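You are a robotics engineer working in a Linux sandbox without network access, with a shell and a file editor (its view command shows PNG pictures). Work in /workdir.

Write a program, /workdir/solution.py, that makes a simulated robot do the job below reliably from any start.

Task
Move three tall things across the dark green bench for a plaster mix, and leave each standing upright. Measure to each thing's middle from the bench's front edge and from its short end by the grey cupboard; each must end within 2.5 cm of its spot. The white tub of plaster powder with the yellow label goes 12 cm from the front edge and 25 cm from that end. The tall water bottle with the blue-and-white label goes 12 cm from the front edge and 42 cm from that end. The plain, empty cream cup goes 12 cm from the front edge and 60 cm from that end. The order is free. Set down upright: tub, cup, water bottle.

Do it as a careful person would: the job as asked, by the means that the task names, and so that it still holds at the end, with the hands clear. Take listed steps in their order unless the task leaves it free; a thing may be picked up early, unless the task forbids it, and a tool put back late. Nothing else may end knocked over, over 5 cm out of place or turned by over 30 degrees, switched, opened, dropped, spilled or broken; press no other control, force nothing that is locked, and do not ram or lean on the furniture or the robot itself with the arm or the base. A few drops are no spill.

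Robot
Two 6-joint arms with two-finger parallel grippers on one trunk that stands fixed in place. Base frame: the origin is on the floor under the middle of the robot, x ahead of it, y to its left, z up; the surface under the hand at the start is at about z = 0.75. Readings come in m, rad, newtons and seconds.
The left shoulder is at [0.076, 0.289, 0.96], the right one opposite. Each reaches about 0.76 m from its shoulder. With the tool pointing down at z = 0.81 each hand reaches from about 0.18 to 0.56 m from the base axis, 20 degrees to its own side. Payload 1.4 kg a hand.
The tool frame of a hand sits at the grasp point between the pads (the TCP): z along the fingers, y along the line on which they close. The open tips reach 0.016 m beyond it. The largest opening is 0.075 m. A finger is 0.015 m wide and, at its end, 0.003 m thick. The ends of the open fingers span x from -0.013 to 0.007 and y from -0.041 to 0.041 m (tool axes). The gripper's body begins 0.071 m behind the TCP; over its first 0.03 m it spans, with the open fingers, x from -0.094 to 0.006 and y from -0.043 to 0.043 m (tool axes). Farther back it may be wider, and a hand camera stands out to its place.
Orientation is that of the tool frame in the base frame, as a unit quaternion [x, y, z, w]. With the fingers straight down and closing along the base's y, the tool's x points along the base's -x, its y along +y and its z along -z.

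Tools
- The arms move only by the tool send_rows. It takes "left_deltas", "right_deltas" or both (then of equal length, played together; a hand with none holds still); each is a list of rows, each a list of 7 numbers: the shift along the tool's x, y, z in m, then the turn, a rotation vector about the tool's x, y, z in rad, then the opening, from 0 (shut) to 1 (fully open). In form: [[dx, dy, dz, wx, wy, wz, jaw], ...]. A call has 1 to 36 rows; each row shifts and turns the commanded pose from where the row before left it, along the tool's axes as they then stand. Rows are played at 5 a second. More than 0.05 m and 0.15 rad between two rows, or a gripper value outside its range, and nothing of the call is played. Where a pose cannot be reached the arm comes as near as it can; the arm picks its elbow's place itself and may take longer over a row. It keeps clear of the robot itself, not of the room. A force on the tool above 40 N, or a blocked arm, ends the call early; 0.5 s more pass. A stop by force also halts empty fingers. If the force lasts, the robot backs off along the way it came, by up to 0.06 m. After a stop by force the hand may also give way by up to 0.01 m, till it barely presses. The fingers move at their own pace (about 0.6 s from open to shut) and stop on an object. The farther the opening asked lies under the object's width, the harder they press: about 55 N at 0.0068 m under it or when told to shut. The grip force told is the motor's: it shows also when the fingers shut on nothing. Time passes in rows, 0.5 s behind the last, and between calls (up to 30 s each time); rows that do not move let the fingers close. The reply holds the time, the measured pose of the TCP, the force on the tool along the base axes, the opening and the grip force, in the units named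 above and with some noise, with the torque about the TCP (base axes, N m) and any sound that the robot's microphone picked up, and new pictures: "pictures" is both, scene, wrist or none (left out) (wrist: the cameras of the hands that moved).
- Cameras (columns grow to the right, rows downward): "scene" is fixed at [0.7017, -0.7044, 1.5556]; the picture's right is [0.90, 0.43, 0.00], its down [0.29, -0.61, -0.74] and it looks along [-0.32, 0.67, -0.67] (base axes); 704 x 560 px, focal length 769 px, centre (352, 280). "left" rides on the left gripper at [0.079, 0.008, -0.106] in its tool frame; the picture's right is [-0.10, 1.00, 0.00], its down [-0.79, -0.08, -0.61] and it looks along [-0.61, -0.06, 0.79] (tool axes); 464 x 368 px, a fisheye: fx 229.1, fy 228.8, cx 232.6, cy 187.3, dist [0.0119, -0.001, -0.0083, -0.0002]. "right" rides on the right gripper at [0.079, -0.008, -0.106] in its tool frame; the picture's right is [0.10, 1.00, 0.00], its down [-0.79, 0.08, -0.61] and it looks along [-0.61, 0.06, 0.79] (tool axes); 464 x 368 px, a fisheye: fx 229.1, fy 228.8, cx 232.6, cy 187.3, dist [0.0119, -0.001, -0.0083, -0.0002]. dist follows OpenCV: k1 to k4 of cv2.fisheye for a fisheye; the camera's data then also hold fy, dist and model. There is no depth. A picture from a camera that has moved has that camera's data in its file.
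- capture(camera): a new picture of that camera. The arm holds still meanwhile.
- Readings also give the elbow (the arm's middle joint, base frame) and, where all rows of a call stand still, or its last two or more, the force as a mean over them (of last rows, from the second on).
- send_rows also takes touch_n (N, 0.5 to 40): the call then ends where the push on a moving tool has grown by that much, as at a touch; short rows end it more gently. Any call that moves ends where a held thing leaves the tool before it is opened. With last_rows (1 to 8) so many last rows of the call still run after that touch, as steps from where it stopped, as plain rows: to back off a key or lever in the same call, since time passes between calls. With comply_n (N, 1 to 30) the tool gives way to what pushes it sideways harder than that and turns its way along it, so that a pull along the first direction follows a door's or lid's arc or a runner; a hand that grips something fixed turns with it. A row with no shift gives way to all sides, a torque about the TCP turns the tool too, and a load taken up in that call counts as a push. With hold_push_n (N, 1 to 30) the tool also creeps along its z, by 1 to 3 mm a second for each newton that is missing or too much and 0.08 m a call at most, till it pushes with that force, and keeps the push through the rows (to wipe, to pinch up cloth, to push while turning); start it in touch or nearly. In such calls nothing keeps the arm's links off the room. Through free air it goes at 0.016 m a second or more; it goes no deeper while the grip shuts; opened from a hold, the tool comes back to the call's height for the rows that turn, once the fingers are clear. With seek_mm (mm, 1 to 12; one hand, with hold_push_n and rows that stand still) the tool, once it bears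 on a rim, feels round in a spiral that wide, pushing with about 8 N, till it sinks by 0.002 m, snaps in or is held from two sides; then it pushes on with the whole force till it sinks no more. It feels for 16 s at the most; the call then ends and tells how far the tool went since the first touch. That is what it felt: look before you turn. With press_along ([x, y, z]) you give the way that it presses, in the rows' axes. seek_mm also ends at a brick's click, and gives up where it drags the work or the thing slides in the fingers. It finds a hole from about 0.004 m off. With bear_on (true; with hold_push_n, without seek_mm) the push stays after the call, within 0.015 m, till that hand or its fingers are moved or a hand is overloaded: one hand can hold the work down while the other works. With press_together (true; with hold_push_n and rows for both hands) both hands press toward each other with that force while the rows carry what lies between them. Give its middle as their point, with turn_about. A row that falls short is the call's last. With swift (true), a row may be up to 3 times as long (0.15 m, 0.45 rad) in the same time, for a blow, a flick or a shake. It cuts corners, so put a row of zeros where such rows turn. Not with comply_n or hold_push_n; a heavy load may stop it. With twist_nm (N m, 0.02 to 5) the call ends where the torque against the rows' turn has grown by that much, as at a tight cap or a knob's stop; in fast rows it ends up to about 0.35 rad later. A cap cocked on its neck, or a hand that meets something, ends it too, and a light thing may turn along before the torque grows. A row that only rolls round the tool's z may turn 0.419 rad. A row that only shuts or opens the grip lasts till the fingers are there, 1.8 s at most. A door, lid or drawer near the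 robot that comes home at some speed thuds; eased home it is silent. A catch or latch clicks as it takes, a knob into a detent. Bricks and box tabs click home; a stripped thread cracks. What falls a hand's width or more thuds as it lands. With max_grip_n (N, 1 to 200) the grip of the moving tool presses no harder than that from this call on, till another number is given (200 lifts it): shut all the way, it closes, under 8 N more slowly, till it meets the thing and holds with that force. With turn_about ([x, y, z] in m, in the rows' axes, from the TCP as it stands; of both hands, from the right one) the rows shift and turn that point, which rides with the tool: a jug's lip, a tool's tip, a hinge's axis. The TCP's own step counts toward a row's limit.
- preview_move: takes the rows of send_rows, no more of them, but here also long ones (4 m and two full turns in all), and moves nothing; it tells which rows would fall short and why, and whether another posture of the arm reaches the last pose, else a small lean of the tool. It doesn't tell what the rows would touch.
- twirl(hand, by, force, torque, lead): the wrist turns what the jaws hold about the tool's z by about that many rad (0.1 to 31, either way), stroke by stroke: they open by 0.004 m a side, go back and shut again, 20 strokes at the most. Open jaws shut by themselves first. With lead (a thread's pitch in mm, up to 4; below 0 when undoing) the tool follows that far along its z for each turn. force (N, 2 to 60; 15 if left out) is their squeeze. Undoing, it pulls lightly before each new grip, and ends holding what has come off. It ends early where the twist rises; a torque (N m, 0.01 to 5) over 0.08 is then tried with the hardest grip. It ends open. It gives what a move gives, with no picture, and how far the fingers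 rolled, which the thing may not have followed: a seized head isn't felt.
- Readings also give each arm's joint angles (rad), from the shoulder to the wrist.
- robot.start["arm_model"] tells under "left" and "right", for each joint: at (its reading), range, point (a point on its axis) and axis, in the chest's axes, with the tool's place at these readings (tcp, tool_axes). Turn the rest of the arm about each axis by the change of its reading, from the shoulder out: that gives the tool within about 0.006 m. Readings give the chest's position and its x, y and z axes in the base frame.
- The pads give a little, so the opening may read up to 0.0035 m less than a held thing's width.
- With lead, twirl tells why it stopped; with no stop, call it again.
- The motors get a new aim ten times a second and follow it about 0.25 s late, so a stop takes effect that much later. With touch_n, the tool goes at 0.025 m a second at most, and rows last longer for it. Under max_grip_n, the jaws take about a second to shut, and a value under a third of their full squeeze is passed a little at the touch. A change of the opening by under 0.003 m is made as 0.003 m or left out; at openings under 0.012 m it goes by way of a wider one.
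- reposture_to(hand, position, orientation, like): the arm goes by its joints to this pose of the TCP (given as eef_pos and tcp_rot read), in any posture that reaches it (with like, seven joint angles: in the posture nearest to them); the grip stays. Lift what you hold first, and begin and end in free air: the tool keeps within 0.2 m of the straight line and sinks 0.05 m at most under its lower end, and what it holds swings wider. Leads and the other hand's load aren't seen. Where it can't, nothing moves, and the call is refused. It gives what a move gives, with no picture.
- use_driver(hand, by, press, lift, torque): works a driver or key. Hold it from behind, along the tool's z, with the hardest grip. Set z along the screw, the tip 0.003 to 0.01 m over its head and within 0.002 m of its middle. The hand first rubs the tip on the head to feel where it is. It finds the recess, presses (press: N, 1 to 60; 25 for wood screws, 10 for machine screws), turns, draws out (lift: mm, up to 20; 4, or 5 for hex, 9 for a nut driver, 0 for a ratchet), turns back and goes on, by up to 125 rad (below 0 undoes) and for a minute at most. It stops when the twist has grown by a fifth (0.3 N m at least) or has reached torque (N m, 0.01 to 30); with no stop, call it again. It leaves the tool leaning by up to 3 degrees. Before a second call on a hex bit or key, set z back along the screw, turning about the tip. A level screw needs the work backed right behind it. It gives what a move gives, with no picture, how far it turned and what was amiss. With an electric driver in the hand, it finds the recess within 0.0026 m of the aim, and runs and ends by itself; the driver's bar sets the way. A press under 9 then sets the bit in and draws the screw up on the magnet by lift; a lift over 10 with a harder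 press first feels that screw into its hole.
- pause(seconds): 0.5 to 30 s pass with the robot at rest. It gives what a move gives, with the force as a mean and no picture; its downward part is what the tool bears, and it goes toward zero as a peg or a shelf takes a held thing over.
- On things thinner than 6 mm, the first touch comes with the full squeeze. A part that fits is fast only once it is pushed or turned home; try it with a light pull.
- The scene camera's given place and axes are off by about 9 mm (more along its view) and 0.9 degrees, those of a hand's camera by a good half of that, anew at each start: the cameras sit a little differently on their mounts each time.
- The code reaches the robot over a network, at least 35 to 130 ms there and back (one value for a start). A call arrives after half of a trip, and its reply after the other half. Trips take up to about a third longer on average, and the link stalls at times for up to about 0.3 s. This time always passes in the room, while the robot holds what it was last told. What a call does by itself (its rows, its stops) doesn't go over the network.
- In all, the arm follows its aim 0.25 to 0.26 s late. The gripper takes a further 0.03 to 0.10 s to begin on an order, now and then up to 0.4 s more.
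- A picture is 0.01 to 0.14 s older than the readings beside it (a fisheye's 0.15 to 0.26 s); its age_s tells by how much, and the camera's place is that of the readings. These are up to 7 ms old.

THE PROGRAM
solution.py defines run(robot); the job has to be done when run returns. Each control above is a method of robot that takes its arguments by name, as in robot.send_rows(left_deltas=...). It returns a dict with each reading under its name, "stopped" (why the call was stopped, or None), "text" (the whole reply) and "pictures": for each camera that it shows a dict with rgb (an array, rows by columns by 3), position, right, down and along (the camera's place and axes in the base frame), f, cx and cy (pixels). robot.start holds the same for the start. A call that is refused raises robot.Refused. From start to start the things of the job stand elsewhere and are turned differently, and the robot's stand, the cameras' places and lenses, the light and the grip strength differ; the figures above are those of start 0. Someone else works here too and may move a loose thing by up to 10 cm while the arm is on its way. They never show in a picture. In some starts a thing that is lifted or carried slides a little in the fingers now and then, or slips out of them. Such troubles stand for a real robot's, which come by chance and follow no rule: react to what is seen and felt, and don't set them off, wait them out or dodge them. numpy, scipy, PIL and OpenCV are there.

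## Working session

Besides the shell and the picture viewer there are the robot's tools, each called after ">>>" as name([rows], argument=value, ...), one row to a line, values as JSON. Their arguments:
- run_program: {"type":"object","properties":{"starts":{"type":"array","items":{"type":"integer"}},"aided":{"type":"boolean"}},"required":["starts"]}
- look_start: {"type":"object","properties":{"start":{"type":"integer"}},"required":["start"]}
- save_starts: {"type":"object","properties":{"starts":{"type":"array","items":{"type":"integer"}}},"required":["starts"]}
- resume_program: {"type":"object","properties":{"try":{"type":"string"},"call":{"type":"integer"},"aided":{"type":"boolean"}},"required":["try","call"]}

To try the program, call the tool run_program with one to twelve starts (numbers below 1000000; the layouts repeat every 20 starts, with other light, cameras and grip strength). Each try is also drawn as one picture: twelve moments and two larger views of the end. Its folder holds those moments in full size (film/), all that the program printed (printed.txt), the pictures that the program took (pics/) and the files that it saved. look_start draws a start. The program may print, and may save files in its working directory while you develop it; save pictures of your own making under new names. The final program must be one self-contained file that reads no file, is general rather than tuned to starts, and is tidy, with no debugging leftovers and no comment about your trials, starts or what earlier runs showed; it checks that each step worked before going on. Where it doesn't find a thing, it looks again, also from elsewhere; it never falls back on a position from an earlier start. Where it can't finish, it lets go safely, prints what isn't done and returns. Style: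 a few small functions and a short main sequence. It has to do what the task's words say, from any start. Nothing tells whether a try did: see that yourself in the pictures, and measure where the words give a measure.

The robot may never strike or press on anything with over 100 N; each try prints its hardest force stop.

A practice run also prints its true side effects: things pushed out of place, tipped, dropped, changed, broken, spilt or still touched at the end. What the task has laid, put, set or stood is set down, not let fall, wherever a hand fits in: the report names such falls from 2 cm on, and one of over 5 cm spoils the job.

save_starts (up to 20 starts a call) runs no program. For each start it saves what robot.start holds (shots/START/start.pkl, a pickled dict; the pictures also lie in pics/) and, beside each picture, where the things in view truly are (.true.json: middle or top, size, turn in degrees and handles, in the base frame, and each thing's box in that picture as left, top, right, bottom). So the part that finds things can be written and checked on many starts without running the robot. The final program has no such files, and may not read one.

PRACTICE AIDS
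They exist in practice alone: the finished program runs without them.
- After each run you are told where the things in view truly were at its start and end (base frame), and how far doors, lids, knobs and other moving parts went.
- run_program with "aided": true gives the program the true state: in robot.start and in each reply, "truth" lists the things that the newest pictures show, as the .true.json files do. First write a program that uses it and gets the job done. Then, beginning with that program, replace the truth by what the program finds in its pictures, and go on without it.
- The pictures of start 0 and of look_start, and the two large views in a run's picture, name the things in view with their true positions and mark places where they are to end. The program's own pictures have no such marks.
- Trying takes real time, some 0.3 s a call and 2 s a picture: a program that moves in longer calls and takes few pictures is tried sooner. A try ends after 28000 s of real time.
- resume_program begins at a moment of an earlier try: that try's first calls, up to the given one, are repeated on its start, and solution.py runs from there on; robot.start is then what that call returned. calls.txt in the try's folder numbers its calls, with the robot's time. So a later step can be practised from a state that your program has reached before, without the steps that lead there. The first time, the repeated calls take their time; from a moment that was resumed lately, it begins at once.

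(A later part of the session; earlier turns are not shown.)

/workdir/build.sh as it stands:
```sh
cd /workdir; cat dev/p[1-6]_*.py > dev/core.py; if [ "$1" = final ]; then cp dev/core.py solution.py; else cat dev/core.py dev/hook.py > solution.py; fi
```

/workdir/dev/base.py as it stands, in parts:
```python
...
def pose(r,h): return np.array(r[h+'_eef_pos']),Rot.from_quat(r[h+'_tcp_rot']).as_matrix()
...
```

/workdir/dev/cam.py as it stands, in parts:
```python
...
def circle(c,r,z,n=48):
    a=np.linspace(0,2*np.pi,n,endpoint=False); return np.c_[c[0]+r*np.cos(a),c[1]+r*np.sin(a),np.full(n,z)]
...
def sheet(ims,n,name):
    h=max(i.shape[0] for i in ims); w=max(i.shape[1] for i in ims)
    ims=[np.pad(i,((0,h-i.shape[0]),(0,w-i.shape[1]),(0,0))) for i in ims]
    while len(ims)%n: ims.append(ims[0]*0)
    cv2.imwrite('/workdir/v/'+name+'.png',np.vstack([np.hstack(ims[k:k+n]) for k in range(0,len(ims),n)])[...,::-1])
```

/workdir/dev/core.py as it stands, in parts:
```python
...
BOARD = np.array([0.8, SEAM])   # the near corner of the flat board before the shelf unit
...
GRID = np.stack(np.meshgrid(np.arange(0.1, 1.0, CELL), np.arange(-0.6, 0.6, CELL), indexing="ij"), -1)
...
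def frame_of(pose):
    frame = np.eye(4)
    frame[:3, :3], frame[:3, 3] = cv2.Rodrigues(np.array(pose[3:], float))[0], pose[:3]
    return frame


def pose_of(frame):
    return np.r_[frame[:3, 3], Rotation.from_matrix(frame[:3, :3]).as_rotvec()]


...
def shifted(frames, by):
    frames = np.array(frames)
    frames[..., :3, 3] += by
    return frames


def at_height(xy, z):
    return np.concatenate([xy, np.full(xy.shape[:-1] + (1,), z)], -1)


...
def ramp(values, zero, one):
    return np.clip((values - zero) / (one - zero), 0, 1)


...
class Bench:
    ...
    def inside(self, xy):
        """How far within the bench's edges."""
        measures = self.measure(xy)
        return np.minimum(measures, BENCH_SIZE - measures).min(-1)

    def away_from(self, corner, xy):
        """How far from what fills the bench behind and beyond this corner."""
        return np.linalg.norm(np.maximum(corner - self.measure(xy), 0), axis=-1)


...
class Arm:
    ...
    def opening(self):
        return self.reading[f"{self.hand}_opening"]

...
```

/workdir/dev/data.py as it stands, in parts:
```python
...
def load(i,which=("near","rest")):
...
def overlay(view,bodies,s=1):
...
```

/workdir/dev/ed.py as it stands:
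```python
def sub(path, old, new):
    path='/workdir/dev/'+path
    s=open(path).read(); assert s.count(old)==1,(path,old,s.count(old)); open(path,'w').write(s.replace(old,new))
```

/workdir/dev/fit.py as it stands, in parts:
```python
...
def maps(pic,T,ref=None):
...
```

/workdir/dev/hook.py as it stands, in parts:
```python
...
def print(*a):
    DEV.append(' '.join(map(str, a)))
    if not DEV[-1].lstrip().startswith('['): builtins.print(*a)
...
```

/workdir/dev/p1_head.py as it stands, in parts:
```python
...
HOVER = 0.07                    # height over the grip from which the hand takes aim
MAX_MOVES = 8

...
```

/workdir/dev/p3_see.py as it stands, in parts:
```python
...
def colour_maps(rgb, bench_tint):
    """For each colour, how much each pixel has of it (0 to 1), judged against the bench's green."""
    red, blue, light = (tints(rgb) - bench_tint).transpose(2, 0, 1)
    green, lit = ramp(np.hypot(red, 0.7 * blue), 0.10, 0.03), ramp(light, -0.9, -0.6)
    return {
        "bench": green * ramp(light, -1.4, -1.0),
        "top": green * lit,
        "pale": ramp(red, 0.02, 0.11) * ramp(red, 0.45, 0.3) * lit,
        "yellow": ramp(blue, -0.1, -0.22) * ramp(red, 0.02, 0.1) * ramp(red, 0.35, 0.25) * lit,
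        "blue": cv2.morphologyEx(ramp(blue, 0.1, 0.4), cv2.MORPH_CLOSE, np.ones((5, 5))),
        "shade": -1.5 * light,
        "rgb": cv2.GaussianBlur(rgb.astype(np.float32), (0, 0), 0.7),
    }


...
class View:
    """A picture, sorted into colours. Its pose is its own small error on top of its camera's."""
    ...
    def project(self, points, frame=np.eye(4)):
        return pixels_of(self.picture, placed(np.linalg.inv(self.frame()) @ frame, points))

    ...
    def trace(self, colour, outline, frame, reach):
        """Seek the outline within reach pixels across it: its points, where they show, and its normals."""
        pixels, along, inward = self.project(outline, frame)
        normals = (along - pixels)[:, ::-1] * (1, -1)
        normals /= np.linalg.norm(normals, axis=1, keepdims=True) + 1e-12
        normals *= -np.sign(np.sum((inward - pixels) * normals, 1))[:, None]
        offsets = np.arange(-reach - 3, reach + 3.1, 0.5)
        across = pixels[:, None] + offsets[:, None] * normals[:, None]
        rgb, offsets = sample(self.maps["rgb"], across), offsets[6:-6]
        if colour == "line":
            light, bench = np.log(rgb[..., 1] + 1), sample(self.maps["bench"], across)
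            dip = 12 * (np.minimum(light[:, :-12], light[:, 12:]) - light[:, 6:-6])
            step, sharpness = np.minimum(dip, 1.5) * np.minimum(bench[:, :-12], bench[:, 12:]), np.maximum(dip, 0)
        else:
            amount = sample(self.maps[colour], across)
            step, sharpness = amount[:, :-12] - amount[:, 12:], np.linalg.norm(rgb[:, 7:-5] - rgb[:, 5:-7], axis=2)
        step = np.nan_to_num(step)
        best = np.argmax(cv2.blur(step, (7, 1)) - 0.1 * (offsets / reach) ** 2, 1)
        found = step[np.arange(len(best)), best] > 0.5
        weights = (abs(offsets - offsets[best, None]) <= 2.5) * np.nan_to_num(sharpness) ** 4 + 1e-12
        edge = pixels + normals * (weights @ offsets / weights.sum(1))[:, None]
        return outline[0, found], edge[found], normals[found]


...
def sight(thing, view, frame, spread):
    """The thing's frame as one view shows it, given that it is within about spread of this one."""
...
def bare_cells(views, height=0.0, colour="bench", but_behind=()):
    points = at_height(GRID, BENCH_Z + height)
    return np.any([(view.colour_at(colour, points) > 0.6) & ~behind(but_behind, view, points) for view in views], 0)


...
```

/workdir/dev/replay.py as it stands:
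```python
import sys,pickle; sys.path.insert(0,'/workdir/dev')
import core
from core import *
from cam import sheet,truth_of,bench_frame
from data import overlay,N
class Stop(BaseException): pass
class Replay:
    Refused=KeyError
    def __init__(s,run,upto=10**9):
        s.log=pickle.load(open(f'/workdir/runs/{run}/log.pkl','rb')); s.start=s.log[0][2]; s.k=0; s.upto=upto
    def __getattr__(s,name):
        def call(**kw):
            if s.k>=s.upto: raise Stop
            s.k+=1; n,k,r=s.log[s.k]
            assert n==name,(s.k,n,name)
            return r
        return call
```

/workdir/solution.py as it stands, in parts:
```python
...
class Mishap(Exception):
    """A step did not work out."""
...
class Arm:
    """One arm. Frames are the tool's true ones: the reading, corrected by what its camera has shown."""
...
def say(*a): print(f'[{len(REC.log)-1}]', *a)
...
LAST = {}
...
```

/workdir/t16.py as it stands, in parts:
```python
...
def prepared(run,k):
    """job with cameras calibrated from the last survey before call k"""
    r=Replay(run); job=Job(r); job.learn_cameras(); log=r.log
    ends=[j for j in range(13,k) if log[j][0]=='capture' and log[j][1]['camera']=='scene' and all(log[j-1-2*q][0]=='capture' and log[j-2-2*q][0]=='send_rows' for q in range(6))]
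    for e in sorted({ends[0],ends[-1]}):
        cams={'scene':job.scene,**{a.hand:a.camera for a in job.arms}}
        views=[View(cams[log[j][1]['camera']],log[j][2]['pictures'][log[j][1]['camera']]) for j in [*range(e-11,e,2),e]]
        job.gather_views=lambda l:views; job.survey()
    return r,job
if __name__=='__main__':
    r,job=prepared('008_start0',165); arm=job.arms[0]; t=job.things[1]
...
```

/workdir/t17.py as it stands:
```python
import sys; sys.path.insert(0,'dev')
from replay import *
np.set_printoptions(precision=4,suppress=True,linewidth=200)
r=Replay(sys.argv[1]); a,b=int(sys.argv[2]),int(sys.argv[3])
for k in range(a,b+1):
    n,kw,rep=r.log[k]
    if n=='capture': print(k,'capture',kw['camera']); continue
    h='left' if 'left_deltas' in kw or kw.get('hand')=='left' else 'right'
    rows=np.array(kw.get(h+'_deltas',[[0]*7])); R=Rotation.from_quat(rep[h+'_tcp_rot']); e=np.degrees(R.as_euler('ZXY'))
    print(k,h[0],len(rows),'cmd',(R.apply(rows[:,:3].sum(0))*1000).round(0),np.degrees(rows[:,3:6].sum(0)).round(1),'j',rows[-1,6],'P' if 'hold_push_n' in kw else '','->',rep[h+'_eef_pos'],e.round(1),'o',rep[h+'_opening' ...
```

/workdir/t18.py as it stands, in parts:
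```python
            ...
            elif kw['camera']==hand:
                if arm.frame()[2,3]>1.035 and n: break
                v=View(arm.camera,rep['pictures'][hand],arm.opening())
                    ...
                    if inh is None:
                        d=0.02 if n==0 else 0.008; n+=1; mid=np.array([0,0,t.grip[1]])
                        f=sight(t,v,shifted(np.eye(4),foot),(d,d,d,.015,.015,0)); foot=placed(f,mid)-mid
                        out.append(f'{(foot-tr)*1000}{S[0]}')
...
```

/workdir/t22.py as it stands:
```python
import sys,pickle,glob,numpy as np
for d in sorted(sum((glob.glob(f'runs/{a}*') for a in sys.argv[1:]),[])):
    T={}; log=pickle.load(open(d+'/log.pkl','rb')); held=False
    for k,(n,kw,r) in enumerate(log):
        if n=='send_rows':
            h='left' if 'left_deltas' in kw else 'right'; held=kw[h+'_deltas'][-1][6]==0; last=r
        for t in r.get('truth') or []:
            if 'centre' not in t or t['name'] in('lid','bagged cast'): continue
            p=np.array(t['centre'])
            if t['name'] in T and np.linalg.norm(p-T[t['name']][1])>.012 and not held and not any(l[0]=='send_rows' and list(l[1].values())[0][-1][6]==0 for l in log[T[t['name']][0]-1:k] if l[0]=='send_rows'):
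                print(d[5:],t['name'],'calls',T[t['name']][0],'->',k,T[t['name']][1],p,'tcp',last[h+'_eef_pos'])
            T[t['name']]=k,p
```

```bash
cd /workdir; for s in 0 9 3 16; do echo == $s; grep -h "plan\|Start" runs/013_start$s/dev.txt | cut -c1-170; done; cut -c1-170 runs/013_start12/dev.txt | tail -22; python t22.py 013
```

```text
== 0
[17] plan 7.6s cup right tilt 20.0 swing 0.0 side -1 cost 0.22 [0.3143 0.0544] [ 0.32 -0.09] 8
Starting over: the cup has slid in the fingers.
[56] plan 17.6s cup right tilt 20.0 swing 0.0 side 1 cost 0.22 [ 0.3258 -0.0249] [ 0.3489 -0.149 ] 7
== 9
[17] plan 1.3s bottle right tilt 65.0 swing 0.0 side 0 cost 3.45 [ 0.694  -0.0515] [ 0.4006 -0.019 ] 17
[80] plan 36.7s bottle right tilt 55.0 swing 0.0 side 0 cost 1.91 [ 0.406  -0.0236] [ 0.63 -0.05] 13
== 3
[17] plan 0.4s bottle left tilt 65.0 swing 0.0 side 0 cost 0.73 [ 0.661  -0.0212] [0.3448 0.0344] 17
[70] plan 7.0s cup right tilt 20.0 swing 0.0 side -1 cost 0.29 [ 0.4691 -0.0019] [ 0.3469 -0.1471] 8
Starting over: something on the bench seems to have been moved.
== 16
[17] plan 11.2s cup right tilt 20.0 swing 0.0 side 1 cost 0.25 [ 0.3827 -0.0353] [ 0.35 -0.2 ] 9
[67] plan 7.5s cup right tilt 20.0 swing 0.0 side -1 cost 0.13 [ 0.3483 -0.1995] [ 0.3519 -0.2513] 3
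[37]   picked tcp [ 0.6697 -0.1233  0.9686] open 0.03 F [3.6, 1.4, 0.3] gf 59.8 true [ 0.674 -0.128  0.75 ] tilt 1 err [-5.4, 3.1, 15.6]
[39]   sight [ 0.6674 -0.1263  0.792 ] d [0.0, 0.0, -0.3] [14] true [ 0.673 -0.129  0.776] 1 open 0.03
[43]   sight [ 0.5443 -0.0996  0.7887] d [0.0, 0.0, -0.0] [14] true [ 0.552 -0.103  0.774] 1 open 0.03
[47]   sight [0.4492 0.0003 0.7902] d [0.0, 0.0, -0.1] [15] true [ 0.456 -0.006  0.775] 1 open 0.03
[51]   sight [0.4421 0.0978 0.7986] d [0.0, 0.0, 0.1] [15] true [0.449 0.09  0.783] 1 open 0.03
[55]   sight [0.4393 0.093  0.7793] d [0.0, 0.0, -0.1] [14] true [0.446 0.086 0.763] 1 open 0.03
[57]   sight [0.4368 0.0913 0.7742] d [0.0, 0.0, 0.2] [16] true [0.445 0.084 0.759] 1 open 0.03
[57]   carried tcp [0.4371 0.0946 0.977 ] open 0.03 F [-0.3, 0.8, 1.6] gf 60.3 true [0.445 0.084 0.759] tilt 1 foot [0.4368 0.0913 0.7742]
[60]   opened tcp [0.4395 0.0978 0.9648] open 0.0747 F [-0.8, -1.0, 1.7] gf 0.1 true [0.451 0.088 0.75 ] tilt 0
[76] survey 6.0s bench [0.6552 0.4758] -135.1 [('tub', [669.5, 457.3], [-2.0, 0.3]), ('bottle', [417.2, 127.6], [-1.2, 2.9]), ('cup', [370.3, 196.9], [0.0, 1.9])]
[76] plan 8.0s cup right tilt 50.0 swing 25.0 side -1 cost 3.47 [0.532  0.0749] [ 0.315  -0.0328] 14
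[83]   sight [0.5313 0.0815 0.7596] d [-0.7, 6.7, 9.6] [21] true [0.532 0.073 0.75 ] 0 open 0.0417
[85]   sight [0.5311 0.0814 0.7596] d [1.5, -0.4, -0.0] [22] true [0.532 0.073 0.75 ] 0 open 0.0417
[87]   sight [0.5291 0.0827 0.7579] d [0.5, 1.6, -1.6] [20] true [0.532 0.073 0.75 ] 0 open 0.0417
[90]   sight [0.5321 0.0859 0.7594] d [5.0, 3.2, 1.5] [16] true [0.537 0.076 0.75 ] 2 open 0.0139
[90]   picked tcp [0.5583 0.0784 0.8353] open 0.0139 F [3.3, 1.1, 2.8] gf 59.7 true [0.537 0.076 0.75 ] tilt 2 err [-4.9, 7.8, 7.9]
Starting over: the cup is not where it was.
[94]   opened tcp [0.5565 0.078  0.8402] open 0.0409 F [1.7, 1.1, 1.6] gf 0.1 true [0.535 0.085 0.75 ] tilt 0
[110] survey 7.6s bench [0.6559 0.4765] -135.1 [('tub', [670.0, 457.4], [-1.5, 0.4]), ('bottle', [418.2, 127.7], [-1.0, 2.7]), ('cup', [362.4, 192.3], [0.1, 2.3])]
Not done: the tub is not known to stand on its spot.
The bottle stands 0.8 cm from its spot.
Not done: the cup is not known to stand on its spot.
```

```bash
cd /workdir; python t17.py 013_start12 88 94; cat > t19.py <<'E'
from t16 import *
ims=[]
def show(run,k,hand,name,foot=None):
    r,job=prepared(run,k); arm=job.arms[hand=='right']; t=next(t for t in job.things if t.name==name)
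    j=k
    while r.log[j][0]!='send_rows': j-=1
    arm.reading=r.log[j][2]; v=View(arm.camera,r.log[k][2]['pictures'][hand],arm.opening())
    f=frame_of(t.pose) if foot is None else shifted(np.eye(4),foot); sp=(.013,.013,.018,.05,.05,0)
    try: f=sight(t,v,f,sp)
    except Mishap as e: print(e)
    o=overlay(v,[replace(t,pose=pose_of(f))],2); m=np.dstack([cv2.resize(np.nan_to_num(v.maps[t.colour],nan=.3)*255,None,fx=2,fy=2)]*3).astype(np.uint8)
    ims.extend([cv2.resize(i[:500,150:780],(630,500)) for i in (o,m)])
if __name__=='__main__':
    for k in sys.argv[4:]: show(sys.argv[1],int(k),sys.argv[2],sys.argv[3])
    sheet(ims[::2]+ims[1::2],len(ims)//2,'a')
E
python t19.py 013_start12 right cup 83 87 90; python t17.py 013_start3 70 80
```

```text
88 r 3 cmd [-1.  2. -3.] [ 0.1 -0.1 -0.1] j 0.55  -> [0.5553, 0.0815, 0.8451] [ 61.7   3.4 126.9] o 0.0417 F [-0.4, -0.5, 1.5] 115.2 
89 r 5 cmd [0. 0. 0.] [0. 0. 0.] j 0.0  -> [0.5562, 0.0816, 0.8443] [ 61.7   3.  126.7] o 0.0139 F [3.3, 1.1, 2.8] 117.0 
90 capture right
91 r 4 cmd [-5. -3. 21.] [-0. -0.  0.] j 0.0  -> [0.5516, 0.077, 0.8486] [ 61.6   3.2 127.5] o 0.01 F [4.8, 2.0, -0.5] 118.7 
92 capture right
93 r 16 cmd [0. 0. 0.] [0. 0. 0.] j 0.0 P -> [0.5522, 0.0771, 0.8468] [ 61.3   3.5 127.2] o 0.0099 F [4.6, 1.4, 4.3] 122.7 
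94 r 4 cmd [0. 0. 0.] [0. 0. 0.] j 0.55  -> [0.5544, 0.0811, 0.8492] [ 61.6   2.9 125.9] o 0.0409 F [1.7, 1.1, 1.6] 124.3 
70 capture scene
71 r 13 cmd [ 135.  253. -106.] [-8.8 23.  -8.5] j 0.55  -> [0.4495, -0.0454, 1.0199] [ 37.2   3.7 158.6] o 0.041 F [-2.6, -3.2, -1.6] 96.8 
72 capture scene
73 capture left
74 r 4 cmd [0. 0. 0.] [0. 0. 0.] j 0.55  -> [0.4495, -0.0454, 1.0198] [ 37.2   3.7 158.6] o 0.041 F [-4.3, -3.8, -3.1] 98.3 
75 r 3 cmd [0. 0. 0.] [-0.  0. -0.] j 0.55  -> [0.4495, -0.0453, 1.0198] [ 37.2   3.7 158.6] o 0.041 F [-3.9, -3.7, -3.1] 99.4 
76 r 3 cmd [ 0. -0.  0.] [-0.  0. -0.] j 0.55  -> [0.4494, -0.0453, 1.0198] [ 37.2   3.7 158.6] o 0.041 F [-4.1, -4.2, -1.9] 100.6 
77 r 11 cmd [-216. -220.   -1.] [  8.3 -21.6   8.2] j 1.0  -> [0.2652, -0.2876, 1.0748] [ 25.8   0.6 138. ] o 0.075 F [1.9, 1.5, -0.2] 103.3 
78 l 7 cmd [ -8. -93. -40.] [-2.8 27.9 -2.5] j 1.0  -> [0.3037, 0.2967, 1.0425] [-21.7  -0.6 164. ] o 0.075 F [-2.0, -0.3, -2.3] 105.3 
79 capture left
80 l 7 cmd [ 101. -121.   72.] [  3.3 -20.4   4.4] j 1.0  -> [0.4207, 0.1787, 1.0829] [-27.1  -1.5 143.8] o 0.075 F [-2.7, 1.2, -2.5] 107.3 
```

View /workdir/v/a.png

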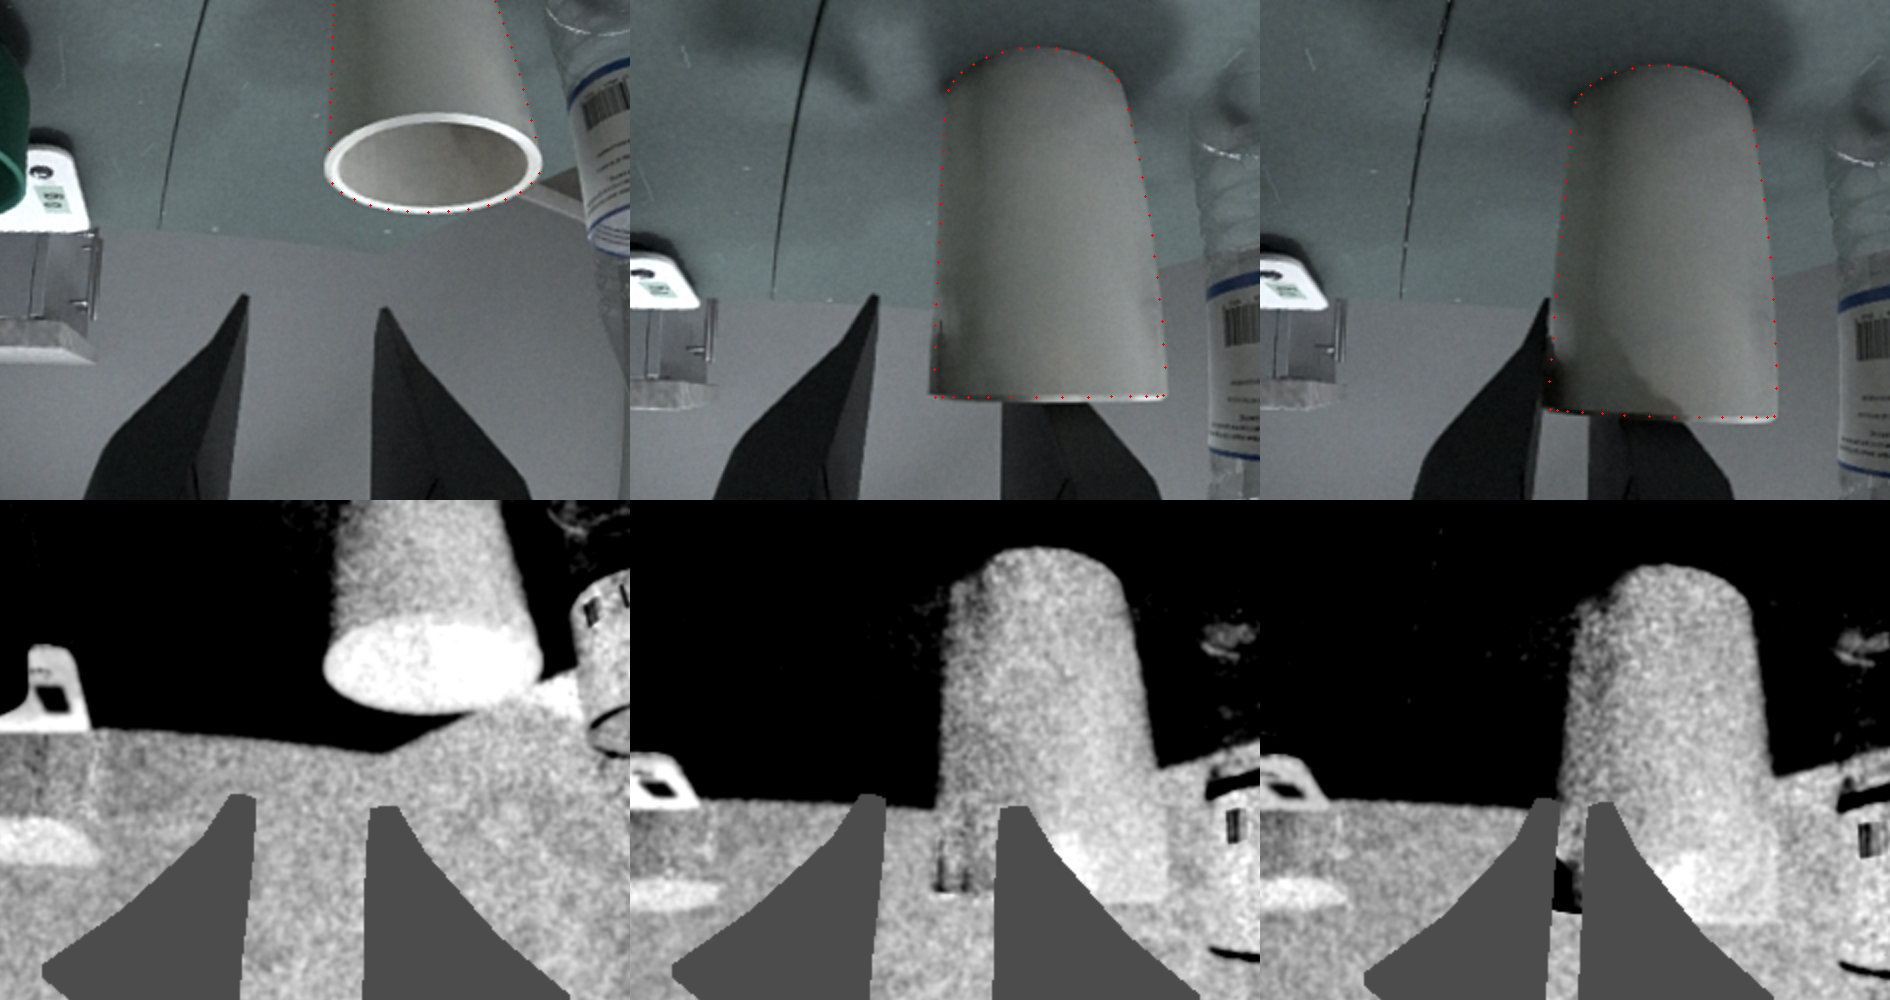

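```bash
cd /workdir; nproc; cat > t20.py <<'E'
from t16 import *
run,k=sys.argv[1],int(sys.argv[2])
r,job=prepared(run,k); cams={'scene':job.scene,**{a.hand:a.camera for a in job.arms}}
views=[View(cams[r.log[j][1]['camera']],r.log[j][2]['pictures'][r.log[j][1]['camera']]) for j in (k-1,k)]
for v in views: v.pose=job.last_views[v.camera].pose
s=job
stood = s.clutter & (s.bench.away_from(BOARD, GRID) > 0.02) & (s.bench.inside(GRID) > 0.02)
for thing in s.things: stood |= np.linalg.norm(GRID - thing.pose[:2], axis=-1) < thing.radius
unc = ndimage.binary_erosion(stood & ~s.bare) & bare_cells(views, colour="top")
print(GRID[unc].round(2).tolist())
ims=[]
for v in [job.last_views[v.camera] for v in views]+views:
    im=v.picture['rgb'].copy()
    for p in v.project(at_height(GRID[unc],.75)): cv2.circle(im,tuple(int(x) for x in p),1,(255,0,0),-1)
    ims.append(cv2.resize(im,(560,446)))
sheet(ims,2,'a')
E
python t20.py 013_start3 73; cat t9.py
```

```text
2
[[0.6, 0.4], [0.65, 0.3], [0.65, 0.33], [0.65, 0.34], [0.65, 0.36], [0.65, 0.37], [0.65, 0.39], [0.65, 0.4], [0.66, 0.32], [0.66, 0.35], [0.66, 0.36], [0.66, 0.37], [0.66, 0.38], [0.66, 0.39], [0.66, 0.4], [0.67, 0.35], [0.67, 0.36], [0.67, 0.37], [0.67, 0.38], [0.67, 0.39], [0.67, 0.4], [0.68, 0.34], [0.68, 0.36], [0.68, 0.37], [0.68, 0.38], [0.68, 0.4], [0.69, 0.35], [0.69, 0.4], [0.7, 0.4], [0.71, 0.31], [0.71, 0.32], [0.71, 0.4], [0.72, 0.4], [0.73, 0.27], [0.73, 0.31]]
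import sys,time; sys.path.insert(0,'dev')
from data import *
import core
L=[]
_a=core.align
def al(*a): r=_a(*a); L.append([int(v) for v in r.values()]); return r
core.align=al
which=sys.argv[1].split(',')
for i in (map(int,sys.argv[2:]) if sys.argv[2:] else range(20)):
    job,views,T=load(i,which); t=time.time(); L.clear()
    sp={o:o.spread for v in views for o in (v,v.camera)}
    try:
        job.find_bench(views,sp); job.find_things(views,sp)
    except Mishap as m: print(i,m,L[-1]); continue
    o,u,v=bench_frame(T['workbench'])
    print(i,round(time.time()-t),((job.bench.pose[:2]-o[:2])*1000).round(),(np.degrees(job.bench.pose[5])-T['workbench']['yaw']).round(1),*[((job.bench.measure(t.pose[:2])-[(T[N[t.name]]['centre']-o)@u,(T[N[t.name]]['centre']-o)@v])*1000).round() for t in job.things],L[-1],[l[0] for l in L[1:-1]])
```

View /workdir/v/a.png

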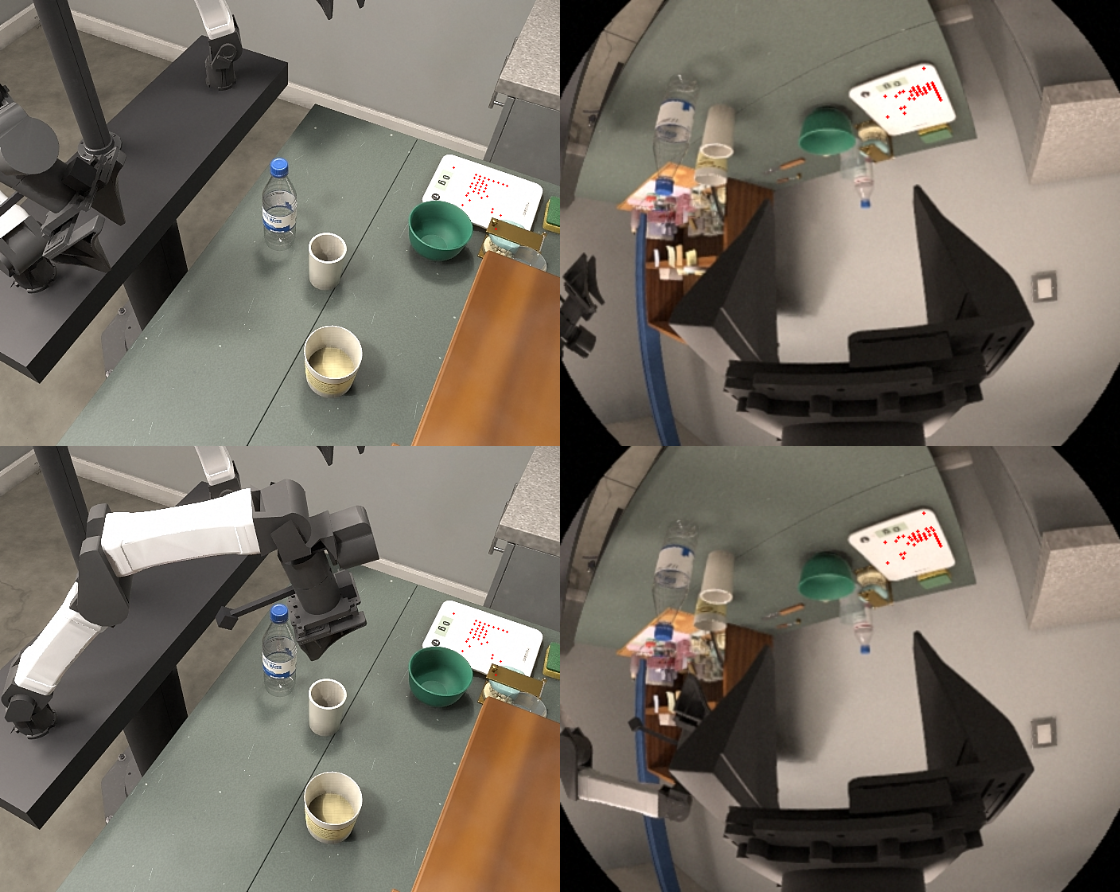

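```bash
cd /workdir; PYTHONPATH=dev python - <<'E'
from ed import sub
sub('p3_see.py','''    green, lit = ramp(np.hypot(red, 0.7 * blue), 0.10, 0.03), ramp(light, -0.9, -0.6)
''','''    green = ramp(np.hypot(red, 0.7 * blue), 0.10, 0.03) * (rgb[..., 1] < 230)
    lit = ramp(light, -0.9, -0.6)
''')
sub('p3_see.py','best] > 0.5\n','best] > 0.35\n')
E
sh build.sh
sed -i 's/d=0.02 if n==0 else 0.008/d=0.013 if n==0 else 0.007/; s/(d,d,d,.015/(d,d,1.4*d,.015/; s/if arm.frame()\[2,3\]>1.035 and n: break/if arm.frame()[2,3]>1.065 and n: break/' t18.py
python t9.py near,far,rest | cut -c1-150 > v/o1 & python t18.py 013_start12 011_start11 011_start14 012_start10 012_start13 > v/o2; wait; cat v/o1; sed 's/ \+/ /g' v/o2
```

```text
0 33 [-2.  2.] 0.1 [2. 1.] [3. 3.] [1. 1.] [250, 201, 134, 79, 295, 337, 297] [245, 34, 55, 262, 73, 72, 232, 121, 53]
1 17 [1. 4.] 0.2 [3. 1.] [2. 2.] [2. 1.] [240, 219, 135, 67, 337, 290, 317] [262, 66, 26, 230, 73, 67, 227, 137, 138]
2 14 [-1.  4.] 0.1 [4. 2.] [5. 3.] [3. 2.] [285, 222, 92, 148, 318, 375, 315] [230, 43, 42, 273, 273, 22, 217, 78, 47]
3 15 [-8.  4.] 0.3 [3. 2.] [3. 3.] [2. 2.] [261, 211, 113, 165, 276, 340, 288] [242, 45, 45, 294, 75, 74, 221, 41, 76]
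4 18 [-0.  0.] 0.2 [1. 0.] [1. 2.] [1. 0.] [281, 192, 138, 40, 328, 175, 320] [219, 49, 40, 114, 70, 80, 220, 170, 19]
5 13 [5. 0.] -0.4 [2. 1.] [2. 2.] [2. 1.] [236, 235, 142, 124, 257, 235, 261] [196, 68, 38, 198, 74, 75, 206, 144, 28]
6 23 [0. 5.] -0.1 [3. 2.] [3. 4.] [3. 2.] [281, 116, 131, 142, 311, 345, 308] [242, 50, 19, 306, 69, 72, 227, 102, 55]
7 32 [-2.  4.] -0.0 [4. 2.] [3. 4.] [3. 2.] [262, 220, 94, 187, 286, 207, 290] [261, 71, 54, 141, 64, 74, 225, 64, 99]
8 31 [4. 5.] -0.3 [5. 2.] [4. 3.] [5. 1.] [135, 205, 139, 94, 271, 333, 277] [216, 47, 79, 241, 53, 65, 183, 135, 18]
9 16 [-1.  1.] 0.2 [3. 1.] [3. 3.] [1. 1.] [309, 183, 132, 52, 313, 296, 346] [214, 30, 20, 204, 66, 75, 256, 118, 46]
10 21 [-4.  0.] 0.1 [1. 2.] [1. 2.] [1. 2.] [246, 236, 128, 176, 268, 311, 360] [223, 47, 47, 265, 72, 71, 247, 84, 51]
11 31 [-3.  3.] 0.2 [3. 2.] [2. 4.] [1. 2.] [278, 143, 118, 113, 246, 357, 343] [186, 55, 42, 293, 47, 73, 217, 121, 44]
12 22 [-1.  4.] -0.1 [3. 2.] [2. 4.] [0. 2.] [215, 211, 109, 185, 359, 196, 327] [298, 296, 295, 137, 66, 0, 285, 41, 61]
13 13 [0. 2.] 0.1 [4. 2.] [3. 4.] [3. 2.] [272, 194, 111, 178, 281, 320, 340] [270, 26, 72, 305, 71, 75, 246, 105, 38]
14 24 [0. 1.] 0.1 [1. 2.] [0. 4.] [-1.  1.] [205, 180, 111, 135, 343, 92, 337] [298, 297, 48, 86, 31, 0, 262, 40, 38]
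15 21 [8. 5.] -1.2 [4. 2.] [3. 5.] [2. 2.] [236, 116, 145, 130, 239, 248, 254] [163, 54, 42, 214, 73, 25, 175, 107, 111]
16 17 [ 1. -1.] 0.1 [1. 1.] [2. 3.] [0. 2.] [267, 121, 135, 117, 336, 267, 313] [274, 56, 34, 203, 68, 71, 256, 102, 54]
17 14 [-1. -2.] 0.6 [2. 0.] [2. 2.] [1. 1.] [246, 187, 136, 57, 339, 325, 319] [219, 66, 161, 261, 53, 61, 227, 141, 41]
18 16 [-4.  3.] 0.5 [2. 1.] [2. 3.] [2. 1.] [278, 191, 135, 87, 269, 193, 312] [212, 57, 30, 157, 67, 71, 237, 150, 42]
19 27 [0. 2.] 0.0 [1. 0.] [0. 1.] [-0.  0.] [294, 216, 126, 45, 264, 261, 340] [195, 47, 47, 185, 76, 77, 203, 122, 51]
start12 17 bottle right [-4.7 5.4 15.4]50 [-4.5 5.3 15.4]49 [-6.3 3.2 15.5]50 H0.5/14 H0.2/14 H0.1/14 H0.0/15 H0.2/15 H0.1/14 H0.3/16
start12 76 cup right [-2.5 8.5 9.7]25 [-3.6 8.4 9.5]28 [-5.1 8.9 8.6]27 H0.3/25 H0.9/24
start11 17 cup right [-3.4 10.5 2.9]53 [-4.6 11.2 2.8]52 [-4.8 10. 2.3]49 H1.5/43 H1.5/43 H1.5/43 H1.2/43 H1.2/39 H1.7/39 H1.4/39
start11 67 tub right [0.9 8.8 5.5]37 [0.9 7.1 5.2]33 [-0.4 5.7 4.9]40 H4.4/36 H2.9/37 H2.8/38 H3.7/36 H3.5/36 H3.8/33 H3.9/34 H4.0/33
start11 127 bottle right [-5.8 11.1 11.1]50 [-5. 9.8 11.8]41 [-5.1 8.2 9. ]38 H1.9/8 H1.4/8 H1.8/8 H1.5/9 H1.5/8 H1.9/8 H1.7/9 H1.8/9
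start11 189 bottle right [-3.1 9. 5.8]51 [-4.1 7.9 6. ]50 [-2.9 7.4 4.6]53 H0.2/15 H0.1/12 H0.3/13 H0.4/13 H0.5/14 H0.2/14
start14 17 cup right [-0.4 7. 2.2]46 [-0.9 7.1 2.4]46 [-1.2 7.9 1.8]44 H2.3/38 H2.3/42 H2.5/43 H1.7/40 H2.1/43
start14 59 cup left [-3.4 -5.6 4.7]54 [-4.6 -7. 4.1]49 [-3.5 -6.3 3.6]46 H1.4/40 H1.1/40 H0.9/41 H1.4/40 H1.5/40 H1.4/40 H1.5/40 H1.3/41
start14 110 tub right [2.2 0. 0.1]54 [ 1.3 -0. -0.4]52 [ 0.3 0.7 -0.5]51 H2.7/40 H2.3/42 H2.1/39 H1.3/40 H2.1/40 H2.3/42 H2.5/42
start14 160 tub left [-1.5 -4.2 2.9]56 [-1.2 -3.5 2.4]52 [-1. -2.9 2.7]46 H0.5/41 H0.2/44 H0.5/42 H0.4/40 H0.5/40 H0.5/44 H0.2/45
start14 208 bottle right [-2.8 6.8 11.5]49 [-2.6 6.2 11.6]48 [-4.6 5. 8.3]36 H1.9/9 H1.9/9 H2.0/9 H1.5/8 H1.4/9 H1.5/9 H1.2/10 H1.4/10
start14 270 bottle left [-1.9 -0.3 4.6]53 [-0.4 -0.2 3.6]53 [0.5 1.5 2.3]50 H0.7/16 H0.4/18 H0.3/15 H0.4/17 H0.5/16 H0.4/16
start10 17 cup right [-1.1 2.9 1.3]50 [-2.2 4.1 2. ]52 [-3.6 4.2 1.9]47 H2.1/40 H-0.6/39 H-0.2/38 H-0.0/39 H2.2/41 H1.9/41 H2.0/41
start10 64 tub right [-1.2 5. 2.9]48 [-1.2 7.3 3.9]35 [-3.5 7.5 3.1]37 H2.3/26 H2.1/38 H1.6/33 H1.9/39 H4.4/26 H2.3/37 H0.8/43 H1.2/37 H1.4/42 H1.7/42
start10 126 bottle right [-5.7 6.2 6.5]50 [-6. 7.2 7.1]50 [-3.4 8.1 5.8]41 H0.1/8 H-0.1/9 H-0.0/9 H-0.1/9 H0.0/9 H-0.3/9 H4.2/8 H4.1/8
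start13 17 cup right [ 0.7 -2.4 2.3]56 [ 1. -3.6 1.8]51 [ 1. -2.7 1.2]47 H1.9/42 H2.1/40 H1.4/39 H2.6/41 H1.5/42 H1.8/41
start13 61 tub right [ 0.2 -3.2 0.4]41 [ 0.4 -1.8 1.3]45 [-0.9 -0.3 0.2]44 H2.0/39 H1.7/39 H1.8/39 H2.1/39 H1.9/39 H2.2/34 H0.9/40 H1.6/36 H1.6/34
start13 121 bottle right [ 0.1 -4.7 -0.1]50 [ 2.1 -3.7 0.5]40 [ 0.3 -4.7 -3. ]38 H0.1/8 H0.2/8 H-0.0/9 H-0.2/9 H0.2/9 H0.1/8 H-0.5/9 H-0.5/9 H-0.5/8
```

```bash
cd /workdir; cat > dev/weak.py <<'E'
_send = Arm.send
WEAK = {}
def send(self, rows, **o):
    g = LAST.get('g')
    if self.jaw == 0 and len(rows) > 9 and not o and g and WEAK.get(g.thing.name, 0) < 2 and g.thing.name != 'cup':
        n = WEAK[g.thing.name] = WEAK.get(g.thing.name, 0) + 1
        say('weak grip', n); WEAK['on'] = 1
        return _send(self, rows, max_grip_n=(1, 2.5)[n - 1])
    if WEAK.pop('on', 0): o['max_grip_n'] = 200
    return _send(self, rows, **o)
Arm.send = send
E
sed -i 's/^MAX_MOVES = 8/MAX_MOVES = 16/' dev/p1_head.py; sh build.sh; cat dev/weak.py >> solution.py; python -c "import solution"
```

```text
(no output)
```

>>> run_program(starts=[7,17], aided=true)

```text
start 7: the program ran to its end; ended at 224 s after 190 calls; force stops 0; side effects: none; picture: runs/014_start7/film.png
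truly, at the start (base frame, m): plaster tub middle [0.571, -0.212, 0.795], turned -97.0 degrees; workbench top [0.595, -0.39, 0.75], turned -90.0 degrees; instrument cup middle [0.513, -0.061, 0.798], turned -64.0 degrees; water bottle middle [0.72, -0.121, 0.856], turned 78.0 degrees; kitchen scale tare button middle [0.6, 0.175, 0.769], slid to -0.0 (shut 0.0, open 0.002); green mixing bowl middle [0.636, 0.06, 0.788], turned -90.0 degrees; top bench drawer unit drawer middle [0.499, 0.05, 0.636], slid to 0.0 (shut 0.0, open 0.495)
truly, at the end (base frame, m): plaster tub middle [0.355, 0.096, 0.795], turned -52.0 degrees; workbench top [0.595, -0.39, 0.75], turned -90.0 degrees; instrument cup middle [0.35, -0.248, 0.798], turned -83.0 degrees; water bottle middle [0.356, -0.069, 0.856], turned 102.0 degrees; lid middle [0.356, -0.069, 0.96], turned 102.0 degrees
truly, parts that move: kitchen scale tare button slides from 0 (shut) to 2 (open) mm: -0 at the start, -0 to -0 on the way, -0 at the end; top bench drawer unit drawer slides from 0 (shut) to 495 (open) mm: 0 at the start, 0 to 0 on the way, 0 at the end; articulator upper arm turns from 0 (shut) to 115 (open) degrees: -0 at the start, -0 to -0 on the way, -0 at the end; second bench drawer unit drawer slides from 0 (shut) to 495 (open) mm: 0 at the start, 0 to 0 on the way, 0 at the end
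The tub stands 0.8 cm from its spot.
The bottle stands 0.8 cm from its spot.
The cup stands 0.1 cm from its spot.

start 17: the program ran to its end; ended at 224 s after 178 calls; force stops 0; side effects: none; picture: runs/014_start17/film.png
truly, at the start (base frame, m): plaster tub middle [0.434, -0.237, 0.795], turned -10.0 degrees; workbench top [0.595, -0.34, 0.75], turned -90.0 degrees; instrument cup middle [0.474, -0.01, 0.798], turned 61.0 degrees; water bottle middle [0.68, -0.059, 0.856], turned 15.0 degrees; green mixing bowl middle [0.537, 0.11, 0.788], turned -90.0 degrees; kitchen scale tare button middle [0.501, 0.225, 0.769], slid to -0.0 (shut 0.0, open 0.002); lid middle [0.68, -0.059, 0.96], turned 15.0 degrees; top bench drawer unit drawer middle [0.499, 0.1, 0.636], slid to 0.0 (shut 0.0, open 0.495); articulator upper arm middle [0.658, 0.16, 0.804], turned to -0.0 degrees (shut 0.0, open 115.0); kitchen scale middle [0.587, 0.28, 0.759], turned -90.0 degrees
truly, at the end (base frame, m): plaster tub middle [0.346, 0.145, 0.795], turned 41.0 degrees; workbench top [0.595, -0.34, 0.75], turned -90.0 degrees; instrument cup middle [0.349, -0.2, 0.798], turned 44.0 degrees; water bottle middle [0.353, -0.019, 0.856], turned 38.0 degrees; lid middle [0.353, -0.019, 0.96], turned 38.0 degrees; kitchen scale tare button middle [0.501, 0.225, 0.769], slid to -0.0 (shut 0.0, open 0.002); kitchen scale middle [0.587, 0.28, 0.759], turned -90.0 degrees
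truly, parts that move: kitchen scale tare button slides from 0 (shut) to 2 (open) mm: -0 at the start, -0 to -0 on the way, -0 at the end; top bench drawer unit drawer slides from 0 (shut) to 495 (open) mm: 0 at the start, 0 to 0 on the way, 0 at the end; articulator upper arm turns from 0 (shut) to 115 (open) degrees: -0 at the start, -0 to -0 on the way, -0 at the end; second bench drawer unit drawer slides from 0 (shut) to 495 (open) mm: 0 at the start, 0 to 0 on the way, 0 at the end
The tub stands 0.5 cm from its spot.
The bottle stands 0.5 cm from its spot.
The cup stands 0.1 cm from its spot.
```

```bash
cd /workdir; grep -A2 "weak" runs/014_start7/dev.txt | cut -c1-170; python - <<'E'
import pickle
for n,kw,r in pickle.load(open('/workdir/runs/014_start7/log.pkl','rb')):
    if 'max_grip_n' in kw: print(kw['max_grip_n'],r['left_grasp_force'],r['right_grasp_force'],r['right_opening'])
E
```

```text
[94] weak grip 1
[96]   sight [ 0.5284 -0.1183  0.7742] d [0.1, -1.1, -0.1] [43] true [ 0.529 -0.122  0.768] 2 open 0.0059
[98] weak grip 2
[100]   sight [ 0.4315 -0.0128  0.7753] d [0.6, 0.4, -0.3] [42] true [ 0.435 -0.019  0.77 ] 2 open 0.0059
[104]   sight [0.3508 0.1038 0.7818] d [-1.2, 1.3, 0.0] [42] true [0.357 0.094 0.777] 3 open 0.0052
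--
[155] weak grip 1
[157]   sight [ 0.5998 -0.1286  0.7832] d [0.0, 0.0, -0.1] [7] true [ 0.604 -0.127  0.769] 0 open 0.0314
[159] weak grip 2
[161]   sight [ 0.4779 -0.0752  0.7807] d [0.0, 0.0, -5.2] [8] true [ 0.483 -0.076  0.772] 1 open 0.0314
[165]   sight [ 0.3522 -0.0668  0.7933] d [0.0, 0.0, 4.9] [7] true [ 0.358 -0.069  0.78 ] 1 open 0.0303
1 0.0 5.3 0.0059
2.5 0.0 4.6 0.0059
200 0.1 49.7 0.0052
1 0.1 5.1 0.0314
2.5 0.0 5.3 0.0314
200 0.1 45.7 0.0303
```

```bash
cd /workdir; cat > dev/weak.py <<'E'
_send = Arm.send
WEAK = {}
def send(self, rows, **o):
    g = LAST.get('g')
    if self.jaw == 0 and len(rows) > 9 and not o and g and WEAK.get(g.thing.name, 0) < 2 and g.thing.name != 'cup':
        n = WEAK[g.thing.name] = WEAK.get(g.thing.name, 0) + 1
        say('crack open', n)
        deltas = [[*map(float, r), (self.opening() + 0.005) / 0.075 if 1 <= i < 2 + n else 0] for i, r in enumerate(rows)]
        self.reading = self.robot.send_rows(**{f"{self.hand}_deltas": deltas}, pictures="none")
        if self.reading['stopped']: raise Mishap(self.reading['stopped'])
        return
    return _send(self, rows, **o)
Arm.send = send
E
sh build.sh; cat dev/weak.py >> solution.py; python -c "import solution"
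```

```text
(no output)
```

>>> run_program(starts=[18,19], aided=true)

```text
start 18: the program ran to its end; ended at 418 s after 339 calls; force stops 0; side effects: none; picture: runs/015_start18/film.png
truly, at the start (base frame, m): plaster tub middle [0.558, -0.359, 0.795], turned 83.0 degrees; workbench top [0.595, -0.39, 0.75], turned -90.0 degrees; instrument cup middle [0.39, -0.169, 0.798], turned 145.0 degrees; water bottle middle [0.659, -0.138, 0.856], turned 80.0 degrees; green mixing bowl middle [0.48, 0.06, 0.788], turned -90.0 degrees; kitchen scale tare button middle [0.444, 0.175, 0.769], slid to -0.0 (shut 0.0, open 0.002); articulator upper arm middle [0.601, 0.11, 0.804], turned to -0.0 degrees (shut 0.0, open 115.0); kitchen scale middle [0.53, 0.23, 0.759], turned -90.0 degrees; brass hinge articulator middle [0.615, 0.11, 0.785], turned -90.0 degrees; top bench drawer unit drawer middle [0.499, 0.05, 0.636], slid to 0.0 (shut 0.0, open 0.495); water beaker middle [0.64, 0.03, 0.798], turned -90.0 degrees; lid middle [0.659, -0.138, 0.96], turned 80.0 degrees
truly, at the end (base frame, m): plaster tub middle [0.347, 0.096, 0.795], turned 152.0 degrees; workbench top [0.595, -0.39, 0.75], turned -90.0 degrees; instrument cup middle [0.35, -0.245, 0.798], turned 134.0 degrees; water bottle middle [0.358, -0.069, 0.856], turned 102.0 degrees; lid middle [0.358, -0.069, 0.96], turned 102.0 degrees; kitchen scale tare button middle [0.444, 0.175, 0.769], slid to -0.0 (shut 0.0, open 0.002); kitchen scale middle [0.53, 0.23, 0.759], turned -90.0 degrees
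truly, parts that move: kitchen scale tare button slides from 0 (shut) to 2 (open) mm: -0 at the start, -0 to -0 on the way, -0 at the end; articulator upper arm turns from 0 (shut) to 115 (open) degrees: -0 at the start, -0 to -0 on the way, -0 at the end; top bench drawer unit drawer slides from 0 (shut) to 495 (open) mm: 0 at the start, 0 to 0 on the way, 0 at the end; second bench drawer unit drawer slides from 0 (shut) to 495 (open) mm: 0 at the start, 0 to 0 on the way, 0 at the end
Starting over: the tub has slid in the fingers.
Starting over: the tub has slid in the fingers.
Starting over: the bottle has slid in the fingers.
Starting over: the bottle is not in the fingers.
The tub stands 0.4 cm from its spot.
The bottle stands 0.9 cm from its spot.
The cup stands 0.6 cm from its spot.

start 19: the program ran to its end; ended at 479 s after 385 calls; force stops 0; side effects: none; picture: runs/015_start19/film.png
truly, at the start (base frame, m): plaster tub middle [0.594, -0.301, 0.795], turned 91.0 degrees; workbench top [0.645, -0.34, 0.75], turned -90.0 degrees; instrument cup middle [0.486, -0.101, 0.798], turned -167.0 degrees; water bottle middle [0.681, -0.037, 0.856], turned 146.0 degrees; green mixing bowl middle [0.529, 0.11, 0.788], turned -90.0 degrees; articulator upper arm middle [0.65, 0.16, 0.804], turned to -0.0 degrees (shut 0.0, open 115.0); kitchen scale middle [0.579, 0.28, 0.759], turned -90.0 degrees; lid middle [0.681, -0.037, 0.96], turned 146.0 degrees; brass hinge articulator middle [0.664, 0.16, 0.785], turned -90.0 degrees; top bench drawer unit drawer middle [0.549, 0.1, 0.636], slid to 0.0 (shut 0.0, open 0.495); water beaker middle [0.689, 0.08, 0.798], turned -90.0 degrees
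truly, at the end (base frame, m): plaster tub middle [0.403, 0.141, 0.795], turned 167.0 degrees; workbench top [0.645, -0.34, 0.75], turned -90.0 degrees; instrument cup middle [0.398, -0.198, 0.798], turned -179.0 degrees; water bottle middle [0.404, -0.022, 0.856], turned 129.0 degrees; lid middle [0.404, -0.022, 0.96], turned 129.0 degrees; kitchen scale tare button middle [0.493, 0.225, 0.769], slid to -0.0 (shut 0.0, open 0.002); kitchen scale middle [0.579, 0.28, 0.759], turned -90.0 degrees
truly, parts that move: articulator upper arm turns from 0 (shut) to 115 (open) degrees: -0 at the start, -0 to -0 on the way, -0 at the end; top bench drawer unit drawer slides from 0 (shut) to 495 (open) mm: 0 at the start, 0 to 0 on the way, 0 at the end; kitchen scale tare button slides from 0 (shut) to 2 (open) mm: -0 at the start, -0 to -0 on the way, -0 at the end; second bench drawer unit drawer slides from 0 (shut) to 495 (open) mm: 0 at the start, 0 to 0 on the way, 0 at the end
Starting over: the tub is not in the fingers.
Starting over: the tub is not where it was.
Starting over: the tub is not in the fingers.
Starting over: the bottle is not in the fingers.
Starting over: the bottle is not in the fingers.
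The tub stands 0.9 cm from its spot.
The bottle stands 0.5 cm from its spot.
The cup stands 0.2 cm from its spot.
```

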